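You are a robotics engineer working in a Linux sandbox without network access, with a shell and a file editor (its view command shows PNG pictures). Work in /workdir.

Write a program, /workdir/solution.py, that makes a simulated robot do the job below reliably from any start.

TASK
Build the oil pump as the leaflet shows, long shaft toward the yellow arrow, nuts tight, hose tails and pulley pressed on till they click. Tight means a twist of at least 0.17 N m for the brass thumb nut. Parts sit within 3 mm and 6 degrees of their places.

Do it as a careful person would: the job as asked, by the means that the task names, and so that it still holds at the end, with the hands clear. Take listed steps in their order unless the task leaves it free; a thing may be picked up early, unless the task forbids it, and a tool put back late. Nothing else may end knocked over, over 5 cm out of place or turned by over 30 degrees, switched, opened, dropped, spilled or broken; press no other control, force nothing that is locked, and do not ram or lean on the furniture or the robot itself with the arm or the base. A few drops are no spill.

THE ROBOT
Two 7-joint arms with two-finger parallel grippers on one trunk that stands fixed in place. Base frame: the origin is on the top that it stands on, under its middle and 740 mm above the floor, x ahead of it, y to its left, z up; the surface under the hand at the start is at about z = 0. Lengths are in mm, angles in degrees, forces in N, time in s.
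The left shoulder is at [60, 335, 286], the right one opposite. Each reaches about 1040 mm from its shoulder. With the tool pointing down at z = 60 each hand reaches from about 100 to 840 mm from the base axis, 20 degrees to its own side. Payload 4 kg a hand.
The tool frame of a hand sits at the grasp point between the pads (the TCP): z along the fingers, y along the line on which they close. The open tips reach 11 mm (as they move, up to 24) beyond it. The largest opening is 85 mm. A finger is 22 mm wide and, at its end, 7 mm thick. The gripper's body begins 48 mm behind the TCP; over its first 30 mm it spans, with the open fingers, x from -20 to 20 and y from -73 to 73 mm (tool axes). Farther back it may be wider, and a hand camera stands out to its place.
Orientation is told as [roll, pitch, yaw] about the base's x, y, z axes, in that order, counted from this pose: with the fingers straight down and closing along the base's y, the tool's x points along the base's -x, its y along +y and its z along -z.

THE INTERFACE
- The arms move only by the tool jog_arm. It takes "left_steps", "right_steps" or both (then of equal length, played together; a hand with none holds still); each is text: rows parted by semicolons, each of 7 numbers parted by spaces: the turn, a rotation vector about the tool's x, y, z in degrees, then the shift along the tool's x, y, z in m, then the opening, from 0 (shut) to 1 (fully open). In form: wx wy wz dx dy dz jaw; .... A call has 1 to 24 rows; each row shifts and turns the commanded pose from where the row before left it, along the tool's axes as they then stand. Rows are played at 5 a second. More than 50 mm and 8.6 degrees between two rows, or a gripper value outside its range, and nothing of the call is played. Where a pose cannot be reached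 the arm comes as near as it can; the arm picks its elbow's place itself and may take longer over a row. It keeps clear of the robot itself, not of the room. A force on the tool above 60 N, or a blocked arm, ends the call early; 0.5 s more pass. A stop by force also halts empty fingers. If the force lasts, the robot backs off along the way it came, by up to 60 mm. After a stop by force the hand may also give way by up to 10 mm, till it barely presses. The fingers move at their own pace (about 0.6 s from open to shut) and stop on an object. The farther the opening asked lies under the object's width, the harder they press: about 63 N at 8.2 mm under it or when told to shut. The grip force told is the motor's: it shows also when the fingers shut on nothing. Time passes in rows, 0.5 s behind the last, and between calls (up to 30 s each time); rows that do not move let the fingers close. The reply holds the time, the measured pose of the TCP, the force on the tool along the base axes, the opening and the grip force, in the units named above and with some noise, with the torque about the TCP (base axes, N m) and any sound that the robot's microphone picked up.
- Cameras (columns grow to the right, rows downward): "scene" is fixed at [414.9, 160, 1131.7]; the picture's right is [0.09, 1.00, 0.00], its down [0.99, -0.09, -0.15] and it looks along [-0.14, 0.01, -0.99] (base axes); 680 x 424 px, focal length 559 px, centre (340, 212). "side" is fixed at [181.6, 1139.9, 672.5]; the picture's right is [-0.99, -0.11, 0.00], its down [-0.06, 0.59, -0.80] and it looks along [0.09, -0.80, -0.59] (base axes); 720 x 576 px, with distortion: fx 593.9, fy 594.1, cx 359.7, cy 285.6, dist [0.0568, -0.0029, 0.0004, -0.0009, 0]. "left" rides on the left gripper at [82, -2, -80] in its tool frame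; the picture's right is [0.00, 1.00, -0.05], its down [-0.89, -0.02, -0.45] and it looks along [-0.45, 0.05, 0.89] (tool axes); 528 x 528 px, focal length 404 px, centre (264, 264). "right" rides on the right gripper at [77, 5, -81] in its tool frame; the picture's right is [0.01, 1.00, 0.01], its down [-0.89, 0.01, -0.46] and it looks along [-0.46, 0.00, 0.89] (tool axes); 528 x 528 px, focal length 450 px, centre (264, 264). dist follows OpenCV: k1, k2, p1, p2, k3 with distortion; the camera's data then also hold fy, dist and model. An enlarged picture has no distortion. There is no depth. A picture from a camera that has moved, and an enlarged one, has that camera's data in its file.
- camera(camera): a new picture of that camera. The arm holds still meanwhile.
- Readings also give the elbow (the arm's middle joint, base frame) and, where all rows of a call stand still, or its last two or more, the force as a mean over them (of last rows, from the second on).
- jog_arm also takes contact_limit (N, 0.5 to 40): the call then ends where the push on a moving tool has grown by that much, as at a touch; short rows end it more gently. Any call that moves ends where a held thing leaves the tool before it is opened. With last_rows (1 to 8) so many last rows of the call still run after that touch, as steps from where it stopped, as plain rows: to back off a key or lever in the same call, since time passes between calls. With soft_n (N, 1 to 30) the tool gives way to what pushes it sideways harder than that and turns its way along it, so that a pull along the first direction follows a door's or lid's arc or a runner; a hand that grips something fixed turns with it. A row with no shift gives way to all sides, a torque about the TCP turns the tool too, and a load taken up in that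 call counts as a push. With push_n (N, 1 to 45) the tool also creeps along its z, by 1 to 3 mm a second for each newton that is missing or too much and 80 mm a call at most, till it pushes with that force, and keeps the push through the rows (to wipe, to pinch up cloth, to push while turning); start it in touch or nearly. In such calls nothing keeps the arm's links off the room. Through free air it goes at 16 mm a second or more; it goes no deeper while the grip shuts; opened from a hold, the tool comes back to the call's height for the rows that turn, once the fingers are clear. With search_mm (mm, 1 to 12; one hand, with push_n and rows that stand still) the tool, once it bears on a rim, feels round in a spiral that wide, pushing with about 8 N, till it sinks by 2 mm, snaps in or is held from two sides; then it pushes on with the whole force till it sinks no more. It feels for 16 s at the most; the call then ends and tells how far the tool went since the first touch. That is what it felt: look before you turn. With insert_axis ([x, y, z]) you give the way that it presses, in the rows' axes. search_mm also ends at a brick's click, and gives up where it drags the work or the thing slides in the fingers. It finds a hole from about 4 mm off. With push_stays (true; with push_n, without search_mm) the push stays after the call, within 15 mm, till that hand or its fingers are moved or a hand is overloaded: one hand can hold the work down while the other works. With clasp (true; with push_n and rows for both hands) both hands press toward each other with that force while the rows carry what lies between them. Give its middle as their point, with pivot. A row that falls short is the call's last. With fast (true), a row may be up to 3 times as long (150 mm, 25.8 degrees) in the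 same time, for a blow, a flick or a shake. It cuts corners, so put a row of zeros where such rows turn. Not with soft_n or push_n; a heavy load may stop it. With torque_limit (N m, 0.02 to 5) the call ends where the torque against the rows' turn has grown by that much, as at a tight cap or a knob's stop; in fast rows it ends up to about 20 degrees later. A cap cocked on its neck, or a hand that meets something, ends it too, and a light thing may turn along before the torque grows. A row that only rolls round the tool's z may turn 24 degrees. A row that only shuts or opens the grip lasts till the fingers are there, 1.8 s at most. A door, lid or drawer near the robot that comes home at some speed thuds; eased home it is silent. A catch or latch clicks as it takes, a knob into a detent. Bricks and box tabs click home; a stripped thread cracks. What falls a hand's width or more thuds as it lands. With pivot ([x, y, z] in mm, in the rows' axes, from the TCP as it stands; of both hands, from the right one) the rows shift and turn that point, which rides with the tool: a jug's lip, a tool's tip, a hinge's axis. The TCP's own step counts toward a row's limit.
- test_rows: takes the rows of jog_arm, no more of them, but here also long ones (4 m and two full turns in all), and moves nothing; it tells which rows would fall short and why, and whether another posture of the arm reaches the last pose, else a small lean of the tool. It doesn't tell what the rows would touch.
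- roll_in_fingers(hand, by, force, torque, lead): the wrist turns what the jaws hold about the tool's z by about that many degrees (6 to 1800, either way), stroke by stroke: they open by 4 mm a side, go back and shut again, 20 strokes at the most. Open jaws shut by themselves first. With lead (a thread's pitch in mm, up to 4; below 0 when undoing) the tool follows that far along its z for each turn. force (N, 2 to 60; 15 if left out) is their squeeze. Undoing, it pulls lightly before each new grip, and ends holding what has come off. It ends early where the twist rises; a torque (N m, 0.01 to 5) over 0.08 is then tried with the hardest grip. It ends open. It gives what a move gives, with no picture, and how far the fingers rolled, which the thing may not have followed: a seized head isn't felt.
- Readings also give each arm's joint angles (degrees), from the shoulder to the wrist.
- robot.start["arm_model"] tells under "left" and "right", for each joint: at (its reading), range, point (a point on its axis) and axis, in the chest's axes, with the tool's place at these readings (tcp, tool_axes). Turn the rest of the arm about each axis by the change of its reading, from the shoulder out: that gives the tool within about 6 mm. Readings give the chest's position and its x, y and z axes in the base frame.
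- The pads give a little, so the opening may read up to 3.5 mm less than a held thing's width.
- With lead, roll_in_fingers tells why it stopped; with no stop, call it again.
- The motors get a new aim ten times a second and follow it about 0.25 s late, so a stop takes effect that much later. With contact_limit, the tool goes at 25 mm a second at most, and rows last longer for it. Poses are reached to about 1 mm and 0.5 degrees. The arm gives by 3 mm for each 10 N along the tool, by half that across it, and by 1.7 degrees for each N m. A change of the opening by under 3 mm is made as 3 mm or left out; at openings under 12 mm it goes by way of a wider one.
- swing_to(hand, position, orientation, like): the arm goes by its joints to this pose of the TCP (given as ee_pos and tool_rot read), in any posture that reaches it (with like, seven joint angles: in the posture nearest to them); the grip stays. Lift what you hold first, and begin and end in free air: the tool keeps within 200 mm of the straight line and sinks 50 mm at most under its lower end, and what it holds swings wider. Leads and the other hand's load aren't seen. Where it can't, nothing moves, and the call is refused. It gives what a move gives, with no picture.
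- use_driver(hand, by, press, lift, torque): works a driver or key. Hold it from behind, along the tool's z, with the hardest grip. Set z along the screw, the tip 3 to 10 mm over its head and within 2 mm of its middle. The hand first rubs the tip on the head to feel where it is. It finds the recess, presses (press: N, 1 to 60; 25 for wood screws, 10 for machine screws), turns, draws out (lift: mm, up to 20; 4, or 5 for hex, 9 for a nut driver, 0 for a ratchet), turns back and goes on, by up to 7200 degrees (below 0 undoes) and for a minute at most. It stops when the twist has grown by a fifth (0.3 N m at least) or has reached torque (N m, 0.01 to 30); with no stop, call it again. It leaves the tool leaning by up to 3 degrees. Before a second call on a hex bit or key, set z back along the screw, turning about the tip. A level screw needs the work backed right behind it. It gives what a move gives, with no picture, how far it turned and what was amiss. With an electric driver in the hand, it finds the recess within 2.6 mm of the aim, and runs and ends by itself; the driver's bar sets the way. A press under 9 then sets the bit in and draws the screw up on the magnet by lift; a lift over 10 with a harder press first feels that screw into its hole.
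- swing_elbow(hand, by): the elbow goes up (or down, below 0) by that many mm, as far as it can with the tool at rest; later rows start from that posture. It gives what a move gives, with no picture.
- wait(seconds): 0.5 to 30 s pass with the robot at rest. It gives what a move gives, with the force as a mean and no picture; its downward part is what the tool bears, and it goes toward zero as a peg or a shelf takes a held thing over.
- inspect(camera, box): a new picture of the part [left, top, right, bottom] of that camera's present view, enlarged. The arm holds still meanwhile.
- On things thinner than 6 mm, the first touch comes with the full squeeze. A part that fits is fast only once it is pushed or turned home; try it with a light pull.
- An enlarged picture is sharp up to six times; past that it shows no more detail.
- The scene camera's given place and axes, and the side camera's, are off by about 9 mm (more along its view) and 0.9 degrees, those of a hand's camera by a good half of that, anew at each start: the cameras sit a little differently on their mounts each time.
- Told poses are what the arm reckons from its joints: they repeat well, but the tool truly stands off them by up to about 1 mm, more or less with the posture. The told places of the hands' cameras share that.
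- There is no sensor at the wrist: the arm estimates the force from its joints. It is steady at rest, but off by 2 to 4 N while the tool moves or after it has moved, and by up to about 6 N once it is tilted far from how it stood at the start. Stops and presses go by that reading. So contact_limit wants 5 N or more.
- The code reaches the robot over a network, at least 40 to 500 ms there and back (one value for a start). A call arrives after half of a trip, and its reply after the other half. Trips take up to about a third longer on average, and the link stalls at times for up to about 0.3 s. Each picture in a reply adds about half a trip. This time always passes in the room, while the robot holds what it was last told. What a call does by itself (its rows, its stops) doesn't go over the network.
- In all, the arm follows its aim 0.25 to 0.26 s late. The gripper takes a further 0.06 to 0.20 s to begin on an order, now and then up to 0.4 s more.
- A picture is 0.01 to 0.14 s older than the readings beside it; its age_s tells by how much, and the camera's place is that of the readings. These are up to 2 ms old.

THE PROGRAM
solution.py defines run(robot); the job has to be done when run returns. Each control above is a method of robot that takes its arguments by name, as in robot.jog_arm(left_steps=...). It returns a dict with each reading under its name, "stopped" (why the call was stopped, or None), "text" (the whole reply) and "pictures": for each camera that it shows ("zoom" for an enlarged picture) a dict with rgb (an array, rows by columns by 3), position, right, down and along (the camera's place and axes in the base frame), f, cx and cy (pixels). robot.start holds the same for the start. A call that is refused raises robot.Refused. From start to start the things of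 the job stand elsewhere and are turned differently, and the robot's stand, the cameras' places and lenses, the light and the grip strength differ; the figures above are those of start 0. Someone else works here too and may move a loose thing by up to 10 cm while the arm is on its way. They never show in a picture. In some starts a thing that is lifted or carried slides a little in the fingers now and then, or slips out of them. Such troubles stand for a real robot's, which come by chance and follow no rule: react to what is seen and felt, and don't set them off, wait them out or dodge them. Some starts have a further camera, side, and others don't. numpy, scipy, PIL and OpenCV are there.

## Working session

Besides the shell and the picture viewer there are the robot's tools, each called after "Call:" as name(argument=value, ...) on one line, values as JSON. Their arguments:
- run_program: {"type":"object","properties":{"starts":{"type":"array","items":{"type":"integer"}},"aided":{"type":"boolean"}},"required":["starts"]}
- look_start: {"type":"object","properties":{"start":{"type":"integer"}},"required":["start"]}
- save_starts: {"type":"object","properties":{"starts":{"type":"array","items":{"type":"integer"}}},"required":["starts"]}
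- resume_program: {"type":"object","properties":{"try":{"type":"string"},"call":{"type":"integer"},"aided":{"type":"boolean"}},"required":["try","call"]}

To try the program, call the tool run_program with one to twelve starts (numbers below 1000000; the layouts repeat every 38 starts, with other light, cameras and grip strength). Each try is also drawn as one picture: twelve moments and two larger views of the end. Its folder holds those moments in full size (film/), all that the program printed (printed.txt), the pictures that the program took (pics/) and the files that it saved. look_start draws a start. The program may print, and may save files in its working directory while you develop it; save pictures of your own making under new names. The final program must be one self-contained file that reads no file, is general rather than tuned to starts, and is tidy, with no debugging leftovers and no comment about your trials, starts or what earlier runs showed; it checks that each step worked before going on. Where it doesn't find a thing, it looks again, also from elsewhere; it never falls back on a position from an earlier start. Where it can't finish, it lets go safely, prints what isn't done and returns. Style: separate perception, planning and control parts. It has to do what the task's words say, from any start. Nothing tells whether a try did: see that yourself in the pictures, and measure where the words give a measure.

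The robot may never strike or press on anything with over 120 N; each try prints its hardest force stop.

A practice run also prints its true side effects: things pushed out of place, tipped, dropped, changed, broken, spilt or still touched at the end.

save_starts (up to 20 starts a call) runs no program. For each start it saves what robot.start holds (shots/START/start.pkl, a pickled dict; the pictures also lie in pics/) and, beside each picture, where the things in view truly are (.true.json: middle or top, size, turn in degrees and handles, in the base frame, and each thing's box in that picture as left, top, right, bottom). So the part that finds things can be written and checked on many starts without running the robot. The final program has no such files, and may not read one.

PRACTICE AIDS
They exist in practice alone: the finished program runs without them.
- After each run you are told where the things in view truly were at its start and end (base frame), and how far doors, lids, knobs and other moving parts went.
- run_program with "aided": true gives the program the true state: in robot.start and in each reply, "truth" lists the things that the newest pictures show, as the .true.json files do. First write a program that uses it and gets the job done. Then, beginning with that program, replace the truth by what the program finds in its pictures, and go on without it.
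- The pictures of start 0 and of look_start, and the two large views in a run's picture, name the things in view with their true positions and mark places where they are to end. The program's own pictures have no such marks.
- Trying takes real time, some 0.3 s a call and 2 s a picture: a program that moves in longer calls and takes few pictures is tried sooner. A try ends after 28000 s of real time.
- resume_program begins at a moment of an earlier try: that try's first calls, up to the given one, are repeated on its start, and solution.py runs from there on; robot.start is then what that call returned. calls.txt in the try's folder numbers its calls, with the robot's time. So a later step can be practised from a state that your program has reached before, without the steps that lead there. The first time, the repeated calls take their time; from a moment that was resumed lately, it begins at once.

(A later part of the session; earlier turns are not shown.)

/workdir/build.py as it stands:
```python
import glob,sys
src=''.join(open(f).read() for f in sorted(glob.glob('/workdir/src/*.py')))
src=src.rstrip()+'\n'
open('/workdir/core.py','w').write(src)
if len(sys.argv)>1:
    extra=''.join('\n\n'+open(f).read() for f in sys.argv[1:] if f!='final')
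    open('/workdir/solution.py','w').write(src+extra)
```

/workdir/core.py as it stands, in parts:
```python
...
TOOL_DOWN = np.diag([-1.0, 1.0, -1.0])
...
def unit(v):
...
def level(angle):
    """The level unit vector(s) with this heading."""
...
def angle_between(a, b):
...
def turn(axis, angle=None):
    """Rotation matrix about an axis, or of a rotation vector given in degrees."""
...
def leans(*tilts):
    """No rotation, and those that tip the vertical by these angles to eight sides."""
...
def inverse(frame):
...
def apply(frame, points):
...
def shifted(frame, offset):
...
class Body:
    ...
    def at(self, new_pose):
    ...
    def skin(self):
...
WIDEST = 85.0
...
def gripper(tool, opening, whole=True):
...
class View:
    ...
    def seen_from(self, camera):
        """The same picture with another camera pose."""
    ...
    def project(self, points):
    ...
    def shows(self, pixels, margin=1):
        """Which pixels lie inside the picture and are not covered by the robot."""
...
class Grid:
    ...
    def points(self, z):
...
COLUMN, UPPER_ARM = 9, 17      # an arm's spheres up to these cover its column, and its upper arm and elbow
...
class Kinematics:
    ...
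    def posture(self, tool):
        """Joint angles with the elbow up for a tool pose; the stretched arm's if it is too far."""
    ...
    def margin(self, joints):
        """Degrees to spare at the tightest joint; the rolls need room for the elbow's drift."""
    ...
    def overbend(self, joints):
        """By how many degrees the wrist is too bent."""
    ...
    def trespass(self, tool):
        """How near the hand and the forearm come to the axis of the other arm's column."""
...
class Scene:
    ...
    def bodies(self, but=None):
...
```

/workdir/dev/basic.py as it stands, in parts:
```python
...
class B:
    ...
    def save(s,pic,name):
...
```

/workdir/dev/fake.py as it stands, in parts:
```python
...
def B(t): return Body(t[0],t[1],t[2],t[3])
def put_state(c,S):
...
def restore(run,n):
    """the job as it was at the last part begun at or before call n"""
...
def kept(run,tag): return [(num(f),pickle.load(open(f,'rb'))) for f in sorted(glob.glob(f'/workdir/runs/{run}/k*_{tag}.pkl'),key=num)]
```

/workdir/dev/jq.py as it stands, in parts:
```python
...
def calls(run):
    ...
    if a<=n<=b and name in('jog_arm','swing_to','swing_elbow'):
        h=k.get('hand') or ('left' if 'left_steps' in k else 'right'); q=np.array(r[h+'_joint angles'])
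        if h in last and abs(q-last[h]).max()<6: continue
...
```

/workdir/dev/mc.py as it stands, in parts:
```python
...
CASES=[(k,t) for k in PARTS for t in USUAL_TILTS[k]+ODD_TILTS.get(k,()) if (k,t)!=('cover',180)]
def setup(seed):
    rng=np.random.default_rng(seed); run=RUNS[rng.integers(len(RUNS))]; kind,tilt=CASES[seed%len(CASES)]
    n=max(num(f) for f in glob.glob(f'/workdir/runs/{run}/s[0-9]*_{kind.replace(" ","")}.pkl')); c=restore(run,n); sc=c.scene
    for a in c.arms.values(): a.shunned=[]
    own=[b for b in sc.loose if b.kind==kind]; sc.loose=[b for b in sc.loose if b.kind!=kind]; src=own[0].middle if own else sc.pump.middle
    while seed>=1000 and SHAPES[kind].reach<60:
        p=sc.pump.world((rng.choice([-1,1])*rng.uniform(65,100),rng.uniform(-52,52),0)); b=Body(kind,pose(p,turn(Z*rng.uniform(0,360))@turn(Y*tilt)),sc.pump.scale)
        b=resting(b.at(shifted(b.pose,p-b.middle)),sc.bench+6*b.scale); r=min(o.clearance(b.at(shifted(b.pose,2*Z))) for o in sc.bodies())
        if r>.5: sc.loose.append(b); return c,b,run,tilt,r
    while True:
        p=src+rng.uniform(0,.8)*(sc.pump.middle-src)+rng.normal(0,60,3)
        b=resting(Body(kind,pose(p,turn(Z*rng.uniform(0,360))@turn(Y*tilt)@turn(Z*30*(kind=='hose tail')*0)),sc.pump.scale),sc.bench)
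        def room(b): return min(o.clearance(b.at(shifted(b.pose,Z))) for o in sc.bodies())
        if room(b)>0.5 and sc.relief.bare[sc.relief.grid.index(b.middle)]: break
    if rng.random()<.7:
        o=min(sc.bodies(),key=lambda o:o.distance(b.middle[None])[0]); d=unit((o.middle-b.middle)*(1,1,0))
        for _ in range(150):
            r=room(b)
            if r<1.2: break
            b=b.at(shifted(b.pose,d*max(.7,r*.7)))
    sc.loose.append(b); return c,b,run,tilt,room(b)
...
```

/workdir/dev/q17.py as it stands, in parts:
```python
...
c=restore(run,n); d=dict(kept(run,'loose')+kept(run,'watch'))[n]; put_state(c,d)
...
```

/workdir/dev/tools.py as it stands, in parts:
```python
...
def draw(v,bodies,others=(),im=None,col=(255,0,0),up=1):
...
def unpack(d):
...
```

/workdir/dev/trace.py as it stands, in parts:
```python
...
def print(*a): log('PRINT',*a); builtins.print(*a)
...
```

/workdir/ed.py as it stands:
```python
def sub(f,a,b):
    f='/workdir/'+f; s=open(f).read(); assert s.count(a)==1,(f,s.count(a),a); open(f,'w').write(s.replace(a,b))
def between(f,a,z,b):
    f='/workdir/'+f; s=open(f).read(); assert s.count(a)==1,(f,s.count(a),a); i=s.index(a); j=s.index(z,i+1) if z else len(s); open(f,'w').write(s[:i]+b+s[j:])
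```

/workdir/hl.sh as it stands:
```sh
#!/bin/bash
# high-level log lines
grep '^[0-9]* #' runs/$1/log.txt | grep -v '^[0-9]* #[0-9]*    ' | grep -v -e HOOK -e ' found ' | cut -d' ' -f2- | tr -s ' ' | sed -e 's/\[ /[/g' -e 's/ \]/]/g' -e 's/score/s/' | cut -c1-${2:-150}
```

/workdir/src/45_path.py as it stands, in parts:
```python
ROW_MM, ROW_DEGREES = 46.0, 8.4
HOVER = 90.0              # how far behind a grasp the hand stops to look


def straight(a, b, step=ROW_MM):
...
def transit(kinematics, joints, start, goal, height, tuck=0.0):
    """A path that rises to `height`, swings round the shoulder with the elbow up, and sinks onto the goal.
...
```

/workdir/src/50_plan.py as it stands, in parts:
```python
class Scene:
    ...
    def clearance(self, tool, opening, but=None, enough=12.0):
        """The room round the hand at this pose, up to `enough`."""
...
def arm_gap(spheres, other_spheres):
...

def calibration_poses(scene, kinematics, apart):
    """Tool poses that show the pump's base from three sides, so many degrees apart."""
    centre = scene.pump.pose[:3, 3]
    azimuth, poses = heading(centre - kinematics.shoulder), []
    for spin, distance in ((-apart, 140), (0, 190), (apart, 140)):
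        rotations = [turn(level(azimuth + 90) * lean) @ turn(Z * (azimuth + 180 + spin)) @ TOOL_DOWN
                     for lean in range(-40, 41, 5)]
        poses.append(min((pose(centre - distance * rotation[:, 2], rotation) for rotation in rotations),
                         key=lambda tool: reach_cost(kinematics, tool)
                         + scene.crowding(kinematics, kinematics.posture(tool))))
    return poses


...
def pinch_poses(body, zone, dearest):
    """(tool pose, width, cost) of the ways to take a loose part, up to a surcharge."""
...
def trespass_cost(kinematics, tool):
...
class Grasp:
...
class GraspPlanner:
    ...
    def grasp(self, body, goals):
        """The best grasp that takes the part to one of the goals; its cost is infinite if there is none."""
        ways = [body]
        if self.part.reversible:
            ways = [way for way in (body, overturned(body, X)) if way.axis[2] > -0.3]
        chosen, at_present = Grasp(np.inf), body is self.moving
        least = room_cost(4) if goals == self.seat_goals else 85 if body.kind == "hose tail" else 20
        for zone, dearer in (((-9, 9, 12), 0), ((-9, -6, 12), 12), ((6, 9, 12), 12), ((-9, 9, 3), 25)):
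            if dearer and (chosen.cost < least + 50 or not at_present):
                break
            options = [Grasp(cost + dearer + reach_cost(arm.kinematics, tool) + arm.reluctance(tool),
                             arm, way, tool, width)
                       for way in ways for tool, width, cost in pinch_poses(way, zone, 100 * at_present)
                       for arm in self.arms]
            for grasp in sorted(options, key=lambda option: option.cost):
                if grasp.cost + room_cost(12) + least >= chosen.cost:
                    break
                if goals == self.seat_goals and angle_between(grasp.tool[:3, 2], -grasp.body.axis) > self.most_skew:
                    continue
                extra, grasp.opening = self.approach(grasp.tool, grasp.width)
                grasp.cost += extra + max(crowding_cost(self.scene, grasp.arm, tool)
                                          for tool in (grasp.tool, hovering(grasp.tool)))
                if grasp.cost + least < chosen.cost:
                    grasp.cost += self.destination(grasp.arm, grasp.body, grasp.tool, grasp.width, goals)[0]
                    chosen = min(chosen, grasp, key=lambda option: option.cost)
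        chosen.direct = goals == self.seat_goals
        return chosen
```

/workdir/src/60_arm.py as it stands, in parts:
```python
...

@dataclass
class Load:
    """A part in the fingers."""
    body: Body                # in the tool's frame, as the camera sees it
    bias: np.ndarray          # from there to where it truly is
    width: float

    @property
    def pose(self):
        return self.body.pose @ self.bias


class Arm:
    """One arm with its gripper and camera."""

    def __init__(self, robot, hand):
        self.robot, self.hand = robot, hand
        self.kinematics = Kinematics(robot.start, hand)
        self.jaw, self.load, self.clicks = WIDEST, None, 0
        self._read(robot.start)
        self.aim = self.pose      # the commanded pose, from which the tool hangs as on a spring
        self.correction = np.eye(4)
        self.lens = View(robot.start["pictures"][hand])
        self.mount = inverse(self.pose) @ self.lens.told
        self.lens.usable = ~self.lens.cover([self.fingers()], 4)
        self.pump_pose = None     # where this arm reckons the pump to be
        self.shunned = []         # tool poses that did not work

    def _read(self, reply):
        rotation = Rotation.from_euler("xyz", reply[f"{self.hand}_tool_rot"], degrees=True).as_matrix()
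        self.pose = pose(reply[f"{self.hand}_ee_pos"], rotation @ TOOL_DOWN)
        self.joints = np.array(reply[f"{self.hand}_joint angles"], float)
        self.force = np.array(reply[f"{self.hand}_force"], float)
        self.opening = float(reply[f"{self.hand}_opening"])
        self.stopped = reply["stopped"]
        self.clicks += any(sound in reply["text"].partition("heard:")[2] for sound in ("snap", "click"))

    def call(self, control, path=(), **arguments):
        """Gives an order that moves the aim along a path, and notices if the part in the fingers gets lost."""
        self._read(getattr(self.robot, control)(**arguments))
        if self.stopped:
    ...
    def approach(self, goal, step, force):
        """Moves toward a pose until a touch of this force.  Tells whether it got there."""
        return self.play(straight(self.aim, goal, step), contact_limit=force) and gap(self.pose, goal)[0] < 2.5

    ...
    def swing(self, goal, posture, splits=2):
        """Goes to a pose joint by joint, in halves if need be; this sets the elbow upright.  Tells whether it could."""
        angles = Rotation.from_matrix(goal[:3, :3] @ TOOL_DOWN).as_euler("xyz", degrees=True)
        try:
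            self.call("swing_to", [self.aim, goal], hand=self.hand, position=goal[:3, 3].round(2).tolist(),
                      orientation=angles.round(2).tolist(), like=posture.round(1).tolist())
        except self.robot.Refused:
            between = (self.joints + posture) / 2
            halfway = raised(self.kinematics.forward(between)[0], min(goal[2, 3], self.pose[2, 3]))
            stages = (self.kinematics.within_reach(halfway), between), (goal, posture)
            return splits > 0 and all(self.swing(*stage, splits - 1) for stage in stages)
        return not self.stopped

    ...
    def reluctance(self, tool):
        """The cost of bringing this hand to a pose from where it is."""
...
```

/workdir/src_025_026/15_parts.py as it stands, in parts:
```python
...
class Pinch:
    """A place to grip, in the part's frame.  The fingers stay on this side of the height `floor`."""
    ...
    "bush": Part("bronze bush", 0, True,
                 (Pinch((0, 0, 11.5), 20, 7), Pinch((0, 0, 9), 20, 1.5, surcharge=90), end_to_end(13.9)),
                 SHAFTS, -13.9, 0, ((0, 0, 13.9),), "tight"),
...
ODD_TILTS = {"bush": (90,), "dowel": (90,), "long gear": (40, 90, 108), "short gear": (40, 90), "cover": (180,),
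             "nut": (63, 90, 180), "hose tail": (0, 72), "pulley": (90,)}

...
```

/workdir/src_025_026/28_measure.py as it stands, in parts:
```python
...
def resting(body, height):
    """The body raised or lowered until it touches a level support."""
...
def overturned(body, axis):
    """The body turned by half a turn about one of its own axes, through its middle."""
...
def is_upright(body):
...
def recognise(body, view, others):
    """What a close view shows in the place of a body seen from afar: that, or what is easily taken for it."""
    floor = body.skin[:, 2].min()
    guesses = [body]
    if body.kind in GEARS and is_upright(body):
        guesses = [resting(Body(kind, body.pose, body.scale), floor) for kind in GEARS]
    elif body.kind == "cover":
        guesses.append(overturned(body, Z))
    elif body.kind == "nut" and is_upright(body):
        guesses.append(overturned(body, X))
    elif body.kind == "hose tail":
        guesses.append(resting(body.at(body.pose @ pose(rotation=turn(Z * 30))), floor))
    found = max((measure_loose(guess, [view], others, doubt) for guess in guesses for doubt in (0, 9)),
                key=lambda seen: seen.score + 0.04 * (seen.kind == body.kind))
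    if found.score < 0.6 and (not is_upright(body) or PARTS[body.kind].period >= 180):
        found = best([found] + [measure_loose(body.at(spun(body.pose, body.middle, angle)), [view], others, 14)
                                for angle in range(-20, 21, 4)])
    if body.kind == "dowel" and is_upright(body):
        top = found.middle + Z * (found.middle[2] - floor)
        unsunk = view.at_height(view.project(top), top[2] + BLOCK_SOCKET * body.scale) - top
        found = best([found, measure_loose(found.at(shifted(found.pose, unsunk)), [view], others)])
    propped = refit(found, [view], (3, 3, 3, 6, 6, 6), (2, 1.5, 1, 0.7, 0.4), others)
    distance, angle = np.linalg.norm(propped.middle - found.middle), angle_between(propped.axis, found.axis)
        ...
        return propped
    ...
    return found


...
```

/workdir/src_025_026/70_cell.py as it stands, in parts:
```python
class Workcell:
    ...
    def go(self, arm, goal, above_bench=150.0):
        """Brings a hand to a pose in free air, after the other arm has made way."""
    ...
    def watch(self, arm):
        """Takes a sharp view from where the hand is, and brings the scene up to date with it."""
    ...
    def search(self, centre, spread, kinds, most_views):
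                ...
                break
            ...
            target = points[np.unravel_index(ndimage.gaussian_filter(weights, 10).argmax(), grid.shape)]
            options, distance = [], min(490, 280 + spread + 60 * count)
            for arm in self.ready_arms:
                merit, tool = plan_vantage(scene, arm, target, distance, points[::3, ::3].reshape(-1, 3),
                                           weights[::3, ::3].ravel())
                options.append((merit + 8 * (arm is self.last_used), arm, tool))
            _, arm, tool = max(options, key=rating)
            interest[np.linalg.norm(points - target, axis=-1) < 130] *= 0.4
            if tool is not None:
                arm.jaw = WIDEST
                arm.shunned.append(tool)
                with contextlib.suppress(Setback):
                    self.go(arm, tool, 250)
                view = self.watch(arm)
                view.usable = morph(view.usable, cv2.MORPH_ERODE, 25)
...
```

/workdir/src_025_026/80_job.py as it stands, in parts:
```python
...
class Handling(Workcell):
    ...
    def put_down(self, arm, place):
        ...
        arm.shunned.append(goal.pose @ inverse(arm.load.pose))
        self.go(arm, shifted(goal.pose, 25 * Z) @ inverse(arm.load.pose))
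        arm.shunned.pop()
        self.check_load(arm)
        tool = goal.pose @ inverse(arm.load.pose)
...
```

```bash
cd /workdir && export OMP_NUM_THREADS=1; python3 - <<'E'
from ed import *
sub('src/60_arm.py','''            between = (self.joints + posture) / 2
''','''            self.stopped, between = None, (self.joints + posture) / 2
''')
between('src/50_plan.py','@dataclass\nclass Route:','def calibration_poses','''@dataclass
class Route:
    goal: np.ndarray
    height: float
    tuck: float
    spheres: tuple            # what the arm sweeps on the way
    crowding: float           # the most that it meets there
    cost: float


def plan_route(scene, arm, goal, lowest):
    """The lowest route to a goal that passes over the parts and keeps clear of what is tall."""
    kinematics, load = arm.kinematics, arm.load.body.skin[::5] if arm.load else np.zeros((1, 3))
    carried = np.vstack([gripper(pose(), arm.jaw).skin, load])
    path = transit(kinematics, arm.joints, arm.pose, goal, lowest)
    hang = max(-(carried @ tool[2, :3]).min() for tool in path)
    lowest = max(lowest, max(body.skin[:, 2].max() for body in [scene.pump] + scene.loose) + 15 + hang)
    chosen = None
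    for rise, tuck in itertools.product(range(0, 301, 75), (0.0, 0.5, 0.9)):
        cost = rise / 15 + 8 * tuck
        if chosen is None or cost < chosen.cost and (rise == 0 or lowest + rise < 480):
            path = transit(kinematics, arm.joints, arm.pose, goal, lowest + rise, tuck)
            postures = [kinematics.posture(tool) for tool in path]
            lacks = np.array([(scene.crowding(kinematics, joints), 170 - kinematics.trespass(tool),
                               25 - scene.room(apply(tool, load)).min(), 8 * kinematics.overbend(joints))
                              for tool, joints in zip(path, postures)])
            cost += (np.maximum(lacks, 0) ** 2).sum() / 60
            if chosen is None or cost < chosen.cost:
                chosen = Route(goal, lowest + rise, tuck, swept_spheres(kinematics, postures), lacks[:, 0].max(), cost)
    return chosen


def swept_spheres(kinematics, postures):
    spheres = [kinematics.spheres(joints) for joints in postures]
    return (np.vstack([centres[COLUMN:] for centres, _ in spheres]),
            np.concatenate([radii[COLUMN:] for _, radii in spheres]))


def best_route(scene, arm, options, lowest):
    """(cost, route) to the best of some (cost, tool pose), cheapest first.  A crowded way there adds to the cost."""
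    chosen, allowed = (np.inf, None), max(25.0, scene.crowding(arm.kinematics, arm.joints) + 5)
    for cost, tool in itertools.islice(options, 10):
        if cost >= chosen[0]:
            break
        route = plan_route(scene, arm, tool, lowest)
        chosen = min(chosen, (cost + max(0.0, route.crowding - allowed) ** 2 / 4, route), key=rating)
    return chosen


def plan_parking(scene, arm, busy):
    """A route for an idle arm to a place that is clear of the room, of the pump and of the spheres `busy`."""
    kinematics = arm.kinematics

    def option(azimuth, radius, spin):
        place = kinematics.shoulder * (1, 1, 0) + level(azimuth) * radius + Z * 370
        tool = pose(place, turn(Z * (azimuth + 180 + spin)) @ TOOL_DOWN)
        joints = kinematics.posture(tool)
        room = arm_gap(swept_spheres(kinematics, [joints]), busy)
        away = np.linalg.norm((place - scene.pump.middle)[:2])
        return (scene.crowding(kinematics, joints, 35) ** 2 + 6 * max(0.0, 60 - room) - 0.15 * min(room, 250)
                - 0.05 * min(away, 400) - 0.03 * min(kinematics.trespass(tool), 800)
                + abs(joints - arm.joints).max() / 15, tool)

    options = [min((option(azimuth, radius, spin) for radius in (230, 300, 380) for spin in (-80, 0, 80)), key=rating)
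               for azimuth in np.arange(-60, 136, 15) * np.sign(kinematics.shoulder[1])]
    return best_route(scene, arm, sorted(options, key=rating), scene.bench + 225)[1]


def plan_vantage(scene, arm, target, distance, points, weights):
    """(cost, route) to the arm's best place for seeing weighted points round a target."""
    options = []
    for lean, yaw in itertools.product(leans(20, 38), range(0, 360, 30)):
        rotation = lean @ turn(Z * yaw) @ TOOL_DOWN
        lens = arm.lens.seen_from(pose(target - distance * rotation[:, 2], rotation @ turn(X * -6)))
        tool = lens.pose @ inverse(arm.mount)
        joints = arm.kinematics.posture(tool)
        crowding = scene.crowding(arm.kinematics, joints)
        if arm.kinematics.margin(joints) >= 3 and tool[2, 3] >= scene.bench + 150 and crowding < 15:
            seen = (weights * unit(lens.eye - points)[:, 2] ** 2) @ lens.shows(lens.project(points), 35)
            options.append((arm.reluctance(tool) + angle_between(tool[:3, 2], -Z) / 20 + 3 * crowding
                            + trespass_cost(arm.kinematics, tool) - 100 * seen / weights.sum(), tool))
    roomy = ((cost, tool) for cost, tool in sorted(options, key=rating) if scene.clearance(tool, WIDEST, None, 40) > 39)
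    return best_route(scene, arm, roomy, scene.bench + LOOK_OUT)


''')
sub('src/45_path.py','''HOVER = 90.0              # how far behind a grasp the hand stops to look
''','''HOVER = 90.0              # how far behind a grasp the hand stops to look
LOOK_OUT = 250.0          # the least height above the bench at which it travels while it searches
''')
between('src/70_cell.py','            options, distance = [], min(490','                view = self.watch(arm)','''            options, distance = [], min(490, 280 + spread + 60 * count)
            for arm in self.ready_arms:
                cost, route = plan_vantage(scene, arm, target, distance, points[::3, ::3].reshape(-1, 3),
                                           weights[::3, ::3].ravel())
                options.append((cost - 8 * (arm is self.last_used), arm, route))
            cost, arm, route = min(options, key=rating)
            interest[np.linalg.norm(points - target, axis=-1) < 130] *= 0.4
            if cost < 100:
                arm.jaw = WIDEST
                arm.shunned.append(route.goal)
                with contextlib.suppress(Setback):
                    self.go(arm, route.goal, LOOK_OUT)
''')
E
python3 build.py; cd dev; cat > t3.py <<'E'
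# route crowding of the ways to look-outs in logged runs
from fake import *
from jq import calls
from multiprocessing import Pool
def one(run):
    C=calls(run); c=restore(run,9999); K=kept(run,'watch'); out=[]; R={n:(name,k,r) for n,name,k,r in C}
    for n,d in K:
        m=n
        while R.get(m,('',))[0] not in('jog_arm','swing_to'): m-=1
        hand=lambda k:k.get('hand') or ('left' if 'left_steps' in k else 'right')
        h=hand(R[m][1]); a=c.arms[h]; a._read(R[m][2]); goal=a.pose
        while m not in R or R[m][0] in('jog_arm','swing_to') and hand(R[m][1])==h and 'contact_limit' not in R[m][1]: m-=1
        while m not in R or h+'_ee_pos' not in R[m][2]: m-=1
        a._read(R[m][2]); put_state(c,d); c.scene.relief.height=d['height'].astype(float); c.scene.relief._room=None; t=time.time()
        r=plan_route(c.scene,a,goal,c.scene.bench+250); x=c.scene.crowding(a.kinematics,a.joints)
        if r.crowding>max(25,x+5): out.append((n,round(x),round(r.crowding),round(time.time()-t,1)))
    return run,len(K),out
for o in Pool(2).imap(one,sys.argv[1:]): print(*o)
E
python3 t3.py $(ls ../runs | grep -E '^02[456]')
```

```text
024_start52 3 []
024_start53 3 []
024_start54 11 []
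024_start55 85 [(698, 0, 31, 0.4), (814, 0, 34, 0.4)]
024_start58 5 []
024_start59 6 []
024_start60 23 [(64, 0, 27, 0.3)]
024_start61 6 []
024_start64 3 []
024_start65 14 []
024_start66 3 []
024_start75 4 []
025_start1028 3 []
025_start1031 4 []
025_start1037 6 []
025_start1050 4 []
025_start1055 6 []
025_start1056 8 []
025_start1057 3 []
025_start1058 3 []
025_start1059 21 []
025_start1060 3 []
025_start1061 4 []
025_start1062 3 []
026_start82 36 []
026_start85 18 []
026_start88 71 [(423, 0, 107, 0.5), (433, 0, 77, 0.5), (520, 45, 55, 0.6)]
026_start91 26 []
026_start96 192 [(1755, 0, 147, 0.4), (1866, 0, 29, 0.5), (1874, 0, 31, 0.3)]
026_start99 175 [(695, 0, 27, 0.3), (702, 13, 77, 0.4), (856, 73, 107, 0.4), (915, 0, 37, 0.4), (922, 12, 47, 0.3), (1012, 0, 27, 0.5), (1040, 0, 33, 0.4), (1332, 7, 83, 0.3)]
```

```bash
cd /workdir; ./hl.sh 026_start85 170 | grep -v -e ' held ' | sed -n 1,60p; cd dev; export OMP_NUM_THREADS=1; python3 q17.py 026_start85 171 bush
```

```text
#25 calibrated right [293.1 -92.68 23.76] 95.379 0.931 0.883
#52 calibrated left [293.64 -93.31 24.26] 95.008 0.929 0.864
#74 ===== bush (18, 0)
#74 chosen left cost 20.891 direct True open 32.575 width 18.575 tilt 0.0 [404.98 -245.82 0.06]
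#76 recognise bush -> bush [-1.68 -1.49 -0.01] ang 0.012 tilt 0.001 s 0.886
#81 STRESS drop bush [390.75 -227.78 122.57]
#85 PRINT Trying again: the bronze bush slipped out of the fingers.
#94 chosen right cost 25.166 direct True open 32.575 width 18.575 tilt 0.0 [461.44 -291.63 0.06]
#97 recognise bush -> bush [-0.34 1.72 0.03] ang 0.055 tilt 0.001 s 0.873
#102 PRINT Trying again: the bronze bush was not gripped.
#109 chosen left cost 37.547 direct True open 32.575 width 18.575 tilt 0.0 [336.63 -205.34 -0.44]
#112 recognise bush -> bush [-0.14 -0.46 -0.02] ang 0.029 tilt 0.0 s 0.888
#121 pump [-0.22 0.85 0.05] s 0.923
#123 lowered True [17.66 -0.39 -6.52]
#126 pump [0.18 0.08 -0.03] s 0.924
#126 seated bush [-0.04 -0.04 0.61] [0.15 -0.08 -0.01] s 0.93
#131 felt rise 0.003
#131 ===== bush (-18, 0)
#131 chosen right cost 84.172 direct True open 32.575 width 18.575 tilt 30.0 [523.92 -316.11 0.06]
#134 recognise bush -> bush [-0.07 0.51 0.04] ang 0.047 tilt 0.001 s 0.89
#139 STRESS drop bush [477.1 -219.23 120.51]
#143 PRINT Trying again: the bronze bush slipped out of the fingers.
#150 chosen left cost 686.833 direct False open 26.575 width 18.575 tilt 15.748 [500.56 -200.25 2.4]
#154 recognise bush -> bush [-0.44 -1.77 0.] ang 1.128 tilt 89.662 s 0.792
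#159 put down
#167 chosen left cost 590.428 direct False open 32.575 width 18.575 tilt 0.0 [540. 430. 2.86]
#171 recognise bush -> bush [0.34 1.51 0.] ang 0.192 tilt 90.188 s 0.803
#176 put down
#183 chosen left cost 589.749 direct False open 32.575 width 18.575 tilt 0.0 [540. 430. 2.86]
#185 recognise bush -> bush [0.48 4.05 -0.] ang 0.154 tilt 90.149 s 0.811
#190 put down
#197 chosen left cost 589.741 direct False open 32.575 width 18.575 tilt 0.0 [540. 430. 2.86]
#199 recognise bush -> bush [0.46 0.94 -0.] ang 0.178 tilt 90.153 s 0.811
#204 PRINT Trying again: no hand could bring the bronze bush to its place.
#204 put down
#210 chosen left cost 589.741 direct False open 32.575 width 18.575 tilt 0.0 [540. 430. 2.86]
#212 recognise bush -> bush [0.26 0.42 -0.] ang 0.184 tilt 90.152 s 0.814
#217 put down
#224 chosen left cost 589.754 direct False open 32.575 width 18.575 tilt 0.0 [540. 430. 2.86]
#226 recognise bush -> bush [0.42 0.42 -0.] ang 0.168 tilt 90.16 s 0.816
#231 put down
#238 chosen left cost 589.751 direct False open 32.575 width 18.575 tilt 0.0 [540. 430. 2.86]
#240 recognise bush -> bush [0.57 0.21 -0.] ang 0.195 tilt 90.182 s 0.813
#245 put down
#252 chosen left cost 589.749 direct False open 32.575 width 18.575 tilt 0.0 [540. 430. 2.86]
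#254 recognise bush -> bush [0.34 0.69 0.] ang 0.238 tilt 90.083 s 0.804
#259 PRINT Trying again: no hand could bring the bronze bush to its place.
#259 put down
#266 chosen left cost 589.744 direct False open 32.575 width 18.575 tilt 0.0 [540. 430. 2.86]
#268 recognise bush -> bush [0.56 0.93 0.] ang 0.3 tilt 90.146 s 0.8
#273 put down
#279 chosen left cost 589.741 direct False open 32.575 width 18.575 tilt 0.0 [540. 430. 2.86]
#281 recognise bush -> bush [0.42 0.51 0.] ang 0.177 tilt 90.145 s 0.813
#286 put down
#293 chosen left cost 589.746 direct False open 32.575 width 18.575 tilt 0.0 [540. 430. 2.85]
#295 recognise bush -> bush [0.36 0.8 0.] ang 0.232 tilt 90.124 s 0.818
#300 put down
#306 chosen left cost 589.744 direct False open 32.575 width 18.575 tilt 0.0 [540. 430. 2.85]
#308 recognise bush -> bush [0.81 1.18 -0.] ang 0.312 tilt 90.156 s 0.81
#313 PRINT Trying again: no hand could bring the bronze bush to its place.
[540.         430.           2.85898786] 90.0 0.9287715478652285 -6.3921874941553405 -6.3921874941553405
(-9, 9, 12)
 tilt 15 skew 75 w 18.6 6.2 [ 3.3 32.6] low up -58.5 [(inf, inf, inf), (inf, inf, inf)]
 tilt 15 skew 75 w 18.6 93.0 [ 3.3 32.6] low up -63.4 [(inf, inf, inf), (inf, inf, inf)]
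 tilt 30 skew 60 w 18.6 99.8 [ 3.3 32.6] low up -31.0 [(inf, inf, inf), (inf, inf, inf)]
 tilt 60 skew 30 w 18.6 100.4 [ 3.3 32.6] low up -0.0 [(inf, inf, np.float64(27.0)), (inf, inf, inf)]
(-9, -6, 12)
(6, 9, 12)
 tilt 15 skew 75 w 18.6 6.2 [ 3.3 32.6] low up -58.5 [(inf, inf, inf), (inf, inf, inf)]
 tilt 15 skew 75 w 18.6 94.6 [ 3.3 32.6] low up -61.8 [(inf, inf, inf), (inf, inf, inf)]
(-9, 9, 3)
 tilt 15 skew 75 w 18.6 10.0 [ 3.3 32.6] low up -58.6 [(inf, inf, inf), (inf, inf, inf)]
 tilt 15 skew 75 w 18.6 99.8 [ 3.3 32.6] low up -63.3 [(inf, inf, inf), (inf, inf, inf)]
 tilt 30 skew 60 w 18.6 99.8 [ 3.3 32.6] low up -31.0 [(inf, inf, inf), (inf, inf, inf)]
 tilt 60 skew 30 w 18.6 100.4 [ 3.3 32.6] low up -0.0 [(inf, inf, np.float64(27.0)), (inf, inf, inf)]
```

```bash
cd /workdir && export OMP_NUM_THREADS=1; python3 - <<'E'
from ed import *
sub('src/15_parts.py','Pinch((0, 0, 9), 20, 1.5, surcharge=90)','Pinch((0, 0, 11), 20, 1.5, surcharge=90)')
sub('src/50_plan.py','''        chosen, at_present = Grasp(np.inf), body is self.moving
''','''        chosen, at_present = Grasp(np.inf), body is self.moving
        dearest = 100 if at_present or goals == self.upright_goals else 0
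''')
sub('src/50_plan.py','''                       for way in ways for tool, width, cost in pinch_poses(way, zone, 100 * at_present)
                       for arm in self.arms]''','''                       for way in ways for tool, width, cost in pinch_poses(way, zone, dearest) for arm in self.arms]''')
sub('src/80_job.py','''        self.go(arm, shifted(goal.pose, 25 * Z) @ inverse(arm.load.pose))
        arm.shunned.pop()
''','''        self.go(arm, shifted(goal.pose, 25 * Z) @ inverse(arm.load.pose))
''')
sub('src/15_parts.py','"hose tail": (0, 72), "pulley"','"hose tail": (0, 72, 180), "pulley"')
sub('dev/mc.py',"    for a in c.arms.values(): a.shunned=[]\n","    for a in c.arms.values(): a.shunned=[]\n    import os\n    if 'SCALE' in os.environ: sc.pump.scale=float(os.environ['SCALE'])\n")
E
python3 build.py; cd dev; python3 q17.py 026_start85 171 bush; python3 -c "
from mc import *
print(list(enumerate(CASES)))"; time SCALE=0.92 timeout 560 python3 mc.py 'range(48)'
```

```text
[540.         430.           2.85898786] 90.0 0.9287715478652285 -6.3921874941553405 -6.3921874941553405
(-9, 9, 12)
 tilt 15 skew 75 w 18.6 6.2 [ 3.3 32.6] low up -58.5 [(inf, inf, inf), (inf, inf, inf)]
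 tilt 15 skew 75 w 18.6 91.3 [ 3.3 32.6] low up -63.6 [(inf, inf, inf), (inf, inf, inf)]
 tilt 30 skew 60 w 18.6 96.6 [ 3.3 32.6] low up -30.9 [(inf, inf, inf), (inf, inf, inf)]
 tilt 45 skew 45 w 18.6 98.8 [ 3.3 32.6] low up -0.0 [(inf, inf, np.float64(45.0)), (inf, inf, np.float64(45.0))]
 tilt 60 skew 30 w 18.6 95.9 [ 3.3 32.6] low up 0.0 [(inf, inf, np.float64(27.0)), (inf, inf, inf)]
(-9, -6, 12)
(6, 9, 12)
 tilt 15 skew 75 w 18.6 6.2 [ 3.3 32.6] low up -58.5 [(inf, inf, inf), (inf, inf, inf)]
 tilt 15 skew 75 w 18.6 94.6 [ 3.3 32.6] low up -60.0 [(inf, inf, inf), (inf, inf, inf)]
(-9, 9, 3)
 tilt 15 skew 75 w 18.6 10.0 [ 3.3 32.6] low up -58.6 [(inf, inf, inf), (inf, inf, inf)]
 tilt 15 skew 75 w 18.6 99.7 [ 3.3 32.6] low up -63.4 [(inf, inf, inf), (inf, inf, inf)]
 tilt 30 skew 60 w 18.6 99.6 [ 3.3 32.6] low up -30.9 [(inf, inf, inf), (inf, inf, inf)]
 tilt 45 skew 45 w 18.6 99.6 [ 3.3 32.6] low up 0.2 [(inf, inf, np.float64(45.0)), (inf, inf, np.float64(45.0))]
 tilt 60 skew 30 w 18.6 99.7 [ 3.3 32.6] low up 1.3 [(inf, inf, np.float64(27.0)), (inf, inf, inf)]
[(0, ('bush', 0)), (1, ('bush', 90)), (2, ('dowel', 0)), (3, ('dowel', 90)), (4, ('case', 0)), (5, ('long gear', 0)), (6, ('long gear', 40)), (7, ('long gear', 90)), (8, ('long gear', 108)), (9, ('short gear', 0)), (10, ('short gear', 40)), (11, ('short gear', 90)), (12, ('cover', 0)), (13, ('nut', 0)), (14, ('nut', 63)), (15, ('nut', 90)), (16, ('nut', 180)), (17, ('hose tail', 96)), (18, ('hose tail', 0)), (19, ('hose tail', 72)), (20, ('hose tail', 180)), (21, ('pulley', 0)), (22, ('pulley', 90))]
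0 34 bush 0 [790.  54.] by block -0: drag seat(146) 10s
1 25 bush 90 [233. 323.] by nut -0: w13>90(401) w18>0(195) seat(23) 128s
2 34 dowel 0 [ 673. -176.] by hose tail -0: seat(21) 2s
3 34 dowel 90 [ 731. -151.] by hose tail -0: seat(139) 8s
4 24 case 0 [174. 289.] by robot -1: seat(32) 2s
5 24 long gear 0 [224. 132.] by base -1: seat(20) 2s
6 25 long gear 40 [213.  -7.] by base -1: seat(48) 2s
7 36 long gear 90 [193. 115.] by nut -1: seat(90) 4s
8 24 long gear 108 [254. 215.] by base -1: w11>108(126) seat(97) 36s
9 19 short gear 0 [ 128. -174.] by hose tail -1: seat(30) 2s
10 24 short gear 40 [58. 39.] by robot -1: seat(107) 4s
11 3 short gear 90 [227.  63.] by base -1: w11>90(109) seat(83) 25s
12 4 cover 0 [536. 148.] by nut -1: seat(151) 5s
13 36 nut 0 [ 55. -27.] by robot -1: w23>0(239) seat(16) 8s
14 3 nut 63 [ 53. 161.] by robot -0: w23>0(123) seat(19) 45s
15 36 nut 90 [ 177. -132.] by block -0: w23>90(243) w23>0(99) seat(15) 131s
16 25 nut 180 [315. 349.] by robot -1: w23>90(313) w23>0(106) seat(15) 127s
17 24 hose tail 96 [ 302. -123.] by block -0: w17>96(180) seat(95) 12s
18 36 hose tail 0 [ 207. -142.] by block -1: seat(30) 3s
19 4 hose tail 72 [250. -14.] by base -0: w17>72(177) seat(66) 20s
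20 36 hose tail 180 [ 135. -328.] by robot -1: drag drag drag drag w17>96(228) seat(103) 8s
21 18 pulley 0 [ 572. -155.] by base -1: seat(16) 2s
22 24 pulley 90 [349.  58.] by base -0: w15>90(199) seat(76) 28s
23 2 bush 0 [207. -21.] by base -0: seat(46) 2s
24 19 bush 90 [ 369. -328.] by base -0: w18>0(217) seat(22) 76s
25 25 dowel 0 [ 206. -433.] by pulley -0: seat(44) 2s
26 34 dowel 90 [842.  58.] by block -0: STUCK 2s
27 2 case 0 [134. 165.] by short gear -1: seat(27) 2s
28 4 long gear 0 [239.   2.] by base -1: seat(16) 2s
29 36 long gear 40 [203. -55.] by base -1: seat(39) 3s
30 2 long gear 90 [ 302. -160.] by block -1: seat(207) 18s
31 25 long gear 108 [ 423. -228.] by nut -1: w11>108(114) seat(92) 38s
32 34 short gear 0 [823. -78.] by block -1: seat(54) 3s
33 34 short gear 40 [770. -91.] by block -1: seat(43) 2s
34 2 short gear 90 [387.  15.] by base -1: seat(94) 5s
35 2 cover 0 [435. 263.] by pulley -1: seat(19) 2s
36 19 nut 0 [ 394. -281.] by base -1: seat(55) 3s
37 3 nut 63 [31. 62.] by robot -0: drag w23>63(913) w23>0(127) seat(19) 80s
38 18 nut 90 [418.  20.] by base -0: w23>0(124) seat(15) 145s
real	9m20.013s
user	0m0.381s
sys	0m0.040s
```

```bash
cd /workdir && export OMP_NUM_THREADS=1; python3 - <<'E'
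from ed import *
sub('src/28_measure.py','''    elif body.kind == "nut" and is_upright(body):
        guesses.append(overturned(body, X))
    elif body.kind == "hose tail":
        guesses.append(resting(body.at(body.pose @ pose(rotation=turn(Z * 30))), floor))
''','''    elif body.kind in ("nut", "hose tail") and is_upright(body):
        guesses.append(overturned(body, X))
    if body.kind == "hose tail":
        guesses += [resting(guess.at(guess.pose @ pose(rotation=turn(Z * 30))), floor) for guess in guesses]
''')
E
python3 build.py; cd dev; python3 q12.py 026_start96 "hose tail" 1182; cat > t4.py <<'E'
from fake import *
run=sys.argv[1]; c=restore(run,9999); K=dict(kept(run,'loose')); ims=[]
for n in map(int,sys.argv[2:]):
    d=K[n]; put_state(c,d); v=unpack(d['view']); b=B(d['b']); o=[x for x in c.scene.bodies() if np.linalg.norm(x.middle-b.middle)>3]
    r=recognise(b,v,o); print(n,b.kind,'tilt %.0f -> %.0f score %.2f (was %.2f)'%(angle_between(b.axis,Z),angle_between(r.axis,Z),r.score,d['r'][3]),(r.middle-b.middle).round(1)); ims.append(cv2.resize(draw(v,[r],o),(400,400),interpolation=3))
from PIL import Image
Image.fromarray(np.hstack(ims)).save('/workdir/v/b.png')
E
python3 t4.py 026_start96 1184 1202 1328
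```

```text
1182
   [ 247. -141.   25.] tilt 96 score 0.14 filled 0.49 expl 0.80 shown 1.00 merit 0.00
   [ 245. -141.   24.] tilt 96 score 0.17 filled 0.37 expl 0.63 shown 1.00 merit 0.00
   [ 249. -150.   37.] tilt 0 score 0.32 filled 0.99 expl 0.89 shown 1.00 merit 1.21
   [ 243. -161.   27.] tilt 72 score 0.13 filled 0.46 expl 0.81 shown 1.00 merit 0.00
   [ 254. -145.   28.] tilt 72 score 0.11 filled 0.51 expl 0.84 shown 1.00 merit 0.00
   [ 250. -149.   37.] tilt 180 score 0.64 filled 0.99 expl 0.93 shown 1.00 merit 1.57
1184 hose tail tilt 0 -> 180 score 0.84 (was 0.41) [1.1 1.6 0. ]
1202 hose tail tilt 72 -> 72 score 0.18 (was 0.18) [-13.   17.8   1.1]
1328 hose tail tilt 0 -> 180 score 0.85 (was 0.40) [0.9 3.4 0. ]
```

View /workdir/v/b.png

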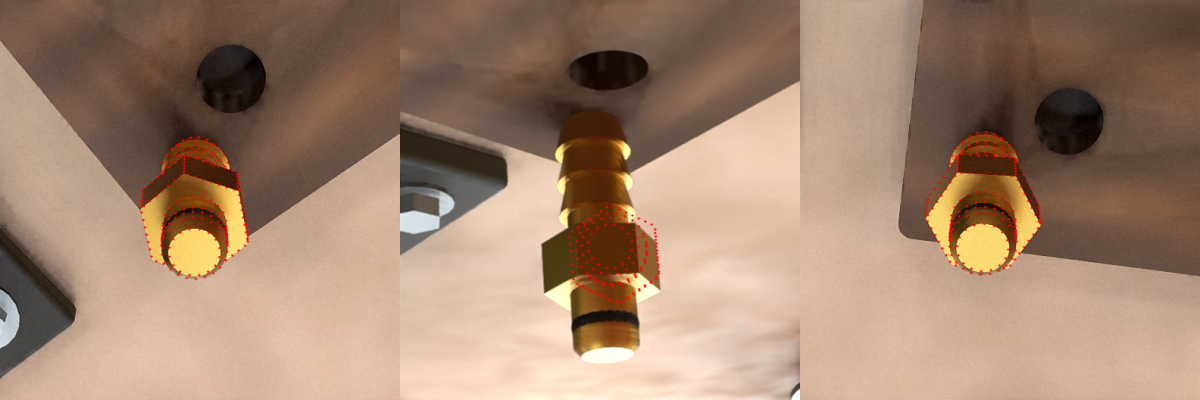

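```bash
cd /workdir; cd dev; export OMP_NUM_THREADS=1; python3 q12.py 026_start88 case 351 358 388; cp ../v/a.png ../v/b.png; python3 q12.py 026_start99 dowel 263 270 277; python3 -c "
from PIL import Image; import numpy as np
Image.fromarray(np.vstack([np.array(Image.open('/workdir/v/%s.png'%x)) for x in 'ba'])).save('/workdir/v/c.png')"
```

```text
351
   [573.  67.   1.] tilt 0 score 0.15 filled 0.81 expl 0.52 shown 0.92 merit 0.00
   [563.  78.   5.] tilt 23 score 0.33 filled 0.83 expl 0.62 shown 1.00 merit 0.00
358
   [590. 261.   1.] tilt 0 score 0.15 filled 0.97 expl 0.49 shown 1.00 merit 0.00
   [564. 210.  12.] tilt 26 score 0.19 filled 0.92 expl 0.40 shown 1.00 merit 0.00
388
   [-130. -200.    1.] tilt 0 score 0.28 filled 1.00 expl 0.70 shown 0.89 merit 0.00
   [ -89. -198.   60.] tilt 37 score 0.37 filled 1.00 expl 0.80 shown 0.65 merit 1.17
263
   [543. -88.  19.] tilt 0 score 0.24 filled 1.00 expl 0.13 shown 0.42 merit 0.00
   [ 554. -112.    4.] tilt 90 score 0.37 filled 0.68 expl 0.40 shown 0.70 merit 0.00
   [ 554. -112.    4.] tilt 90 score 0.37 filled 0.68 expl 0.40 shown 0.72 merit 0.00
   [ 547. -121.   19.] tilt 0 score 0.03 filled 0.79 expl 0.24 shown 0.72 merit 0.00
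   [ 556. -126.    4.] tilt 90 score 0.23 filled 0.77 expl 0.41 shown 0.88 merit 0.00
   [ 556. -126.    4.] tilt 90 score 0.23 filled 0.77 expl 0.41 shown 0.90 merit 0.00
   [530. -69.  19.] tilt 0 score 0.33 filled 0.82 expl 0.26 shown 0.50 merit 0.00
   [527. -54.   4.] tilt 90 score 0.34 filled 0.89 expl 0.53 shown 0.50 merit 0.88
   [527. -54.   4.] tilt 90 score 0.34 filled 0.89 expl 0.53 shown 0.50 merit 0.88
270
   [259. -50.  25.] tilt 0 score 0.28 filled 0.00 expl 0.02 shown 1.00 merit 0.00
   [277. -41.   9.] tilt 90 score 0.38 filled 0.01 expl 0.10 shown 1.00 merit 0.00
   [277. -41.   9.] tilt 90 score 0.38 filled 0.01 expl 0.10 shown 1.00 merit 0.00
   [286. -49.  51.] tilt 0 score 0.33 filled 0.03 expl 0.21 shown 1.00 merit 0.00
   [270. -68.  35.] tilt 90 score 0.35 filled 0.09 expl 0.76 shown 1.00 merit 0.00
   [270. -68.  35.] tilt 90 score 0.35 filled 0.09 expl 0.76 shown 1.00 merit 0.00
   [274. -85.  51.] tilt 0 score 0.15 filled 0.03 expl 0.16 shown 1.00 merit 0.00
   [272. -97.  35.] tilt 90 score 0.26 filled 0.12 expl 0.79 shown 1.00 merit 0.00
   [272. -97.  35.] tilt 90 score 0.26 filled 0.12 expl 0.79 shown 1.00 merit 0.00
277
   [ -54. -129.   19.] tilt 0 score 0.17 filled 1.00 expl 0.24 shown 0.50 merit 0.00
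   [ -53. -122.    4.] tilt 90 score 0.27 filled 0.98 expl 0.42 shown 1.00 merit 0.00
   [ -53. -122.    4.] tilt 90 score 0.27 filled 0.98 expl 0.42 shown 1.00 merit 0.00
   [ -51. -192.   19.] tilt 0 score 0.09 filled 0.43 expl 0.22 shown 0.75 merit 0.00
   [ -50. -174.    4.] tilt 90 score 0.26 filled 0.69 expl 0.39 shown 1.00 merit 0.00
   [ -50. -174.    4.] tilt 90 score 0.26 filled 0.69 expl 0.39 shown 1.00 merit 0.00
   [ -50. -214.   19.] tilt 0 score 0.07 filled 0.35 expl 0.27 shown 1.00 merit 0.00
   [ -48. -214.    4.] tilt 90 score 0.35 filled 0.96 expl 0.68 shown 0.57 merit 0.00
   [ -48. -214.    4.] tilt 90 score 0.35 filled 0.96 expl 0.68 shown 0.57 merit 0.00
   [526. -72.  19.] tilt 0 score 0.28 filled 0.66 expl 0.26 shown 1.00 merit 0.00
   [524. -54.   4.] tilt 90 score 0.65 filled 0.81 expl 0.33 shown 1.00 merit 0.00
   [524. -54.   4.] tilt 90 score 0.65 filled 0.81 expl 0.33 shown 1.00 merit 0.00
   [ 351. -488.   24.] tilt 0 score 0.48 filled 0.31 expl 0.97 shown 1.00 merit 1.44
   [ 351. -488.   24.] tilt 0 score 0.47 filled 0.31 expl 0.97 shown 1.00 merit 1.44
   [ 278. -346.   24.] tilt 0 score 0.06 filled 0.00 expl 0.00 shown 1.00 merit 0.00
   [ 264. -339.   21.] tilt 90 score 0.35 filled 0.00 expl 0.00 shown 1.00 merit 0.00
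   [ 264. -339.   21.] tilt 90 score 0.35 filled 0.00 expl 0.00 shown 1.00 merit 0.00
   [ 274. -360.   24.] tilt 0 score 0.04 filled 0.09 expl 0.35 shown 1.00 merit 0.00
   [ 263. -363.   21.] tilt 90 score 0.26 filled 0.15 expl 0.85 shown 1.00 merit 0.00
   [ 263. -363.   21.] tilt 90 score 0.26 filled 0.15 expl 0.85 shown 1.00 merit 0.00
   [286. -62.  51.] tilt 0 score 0.17 filled 0.04 expl 0.20 shown 0.95 merit 0.00
   [280. -60.  35.] tilt 90 score 0.31 filled 0.04 expl 0.21 shown 1.00 merit 0.00
   [280. -60.  35.] tilt 90 score 0.31 filled 0.04 expl 0.21 shown 1.00 merit 0.00
   [ 287. -127.   51.] tilt 0 score 0.19 filled 0.05 expl 0.24 shown 1.00 merit 0.00
   [271. -97.  35.] tilt 90 score 0.35 filled 0.16 expl 0.73 shown 1.00 merit 1.08
   [271. -97.  35.] tilt 90 score 0.35 filled 0.16 expl 0.73 shown 1.00 merit 1.08
   [ 285. -139.   51.] tilt 0 score 0.31 filled 0.00 expl 0.07 shown 1.00 merit 0.00
   [ 301. -145.   35.] tilt 90 score 0.42 filled 0.02 expl 0.46 shown 1.00 merit 0.00
   [ 301. -145.   35.] tilt 90 score 0.42 filled 0.02 expl 0.46 shown 1.00 merit 0.00
```

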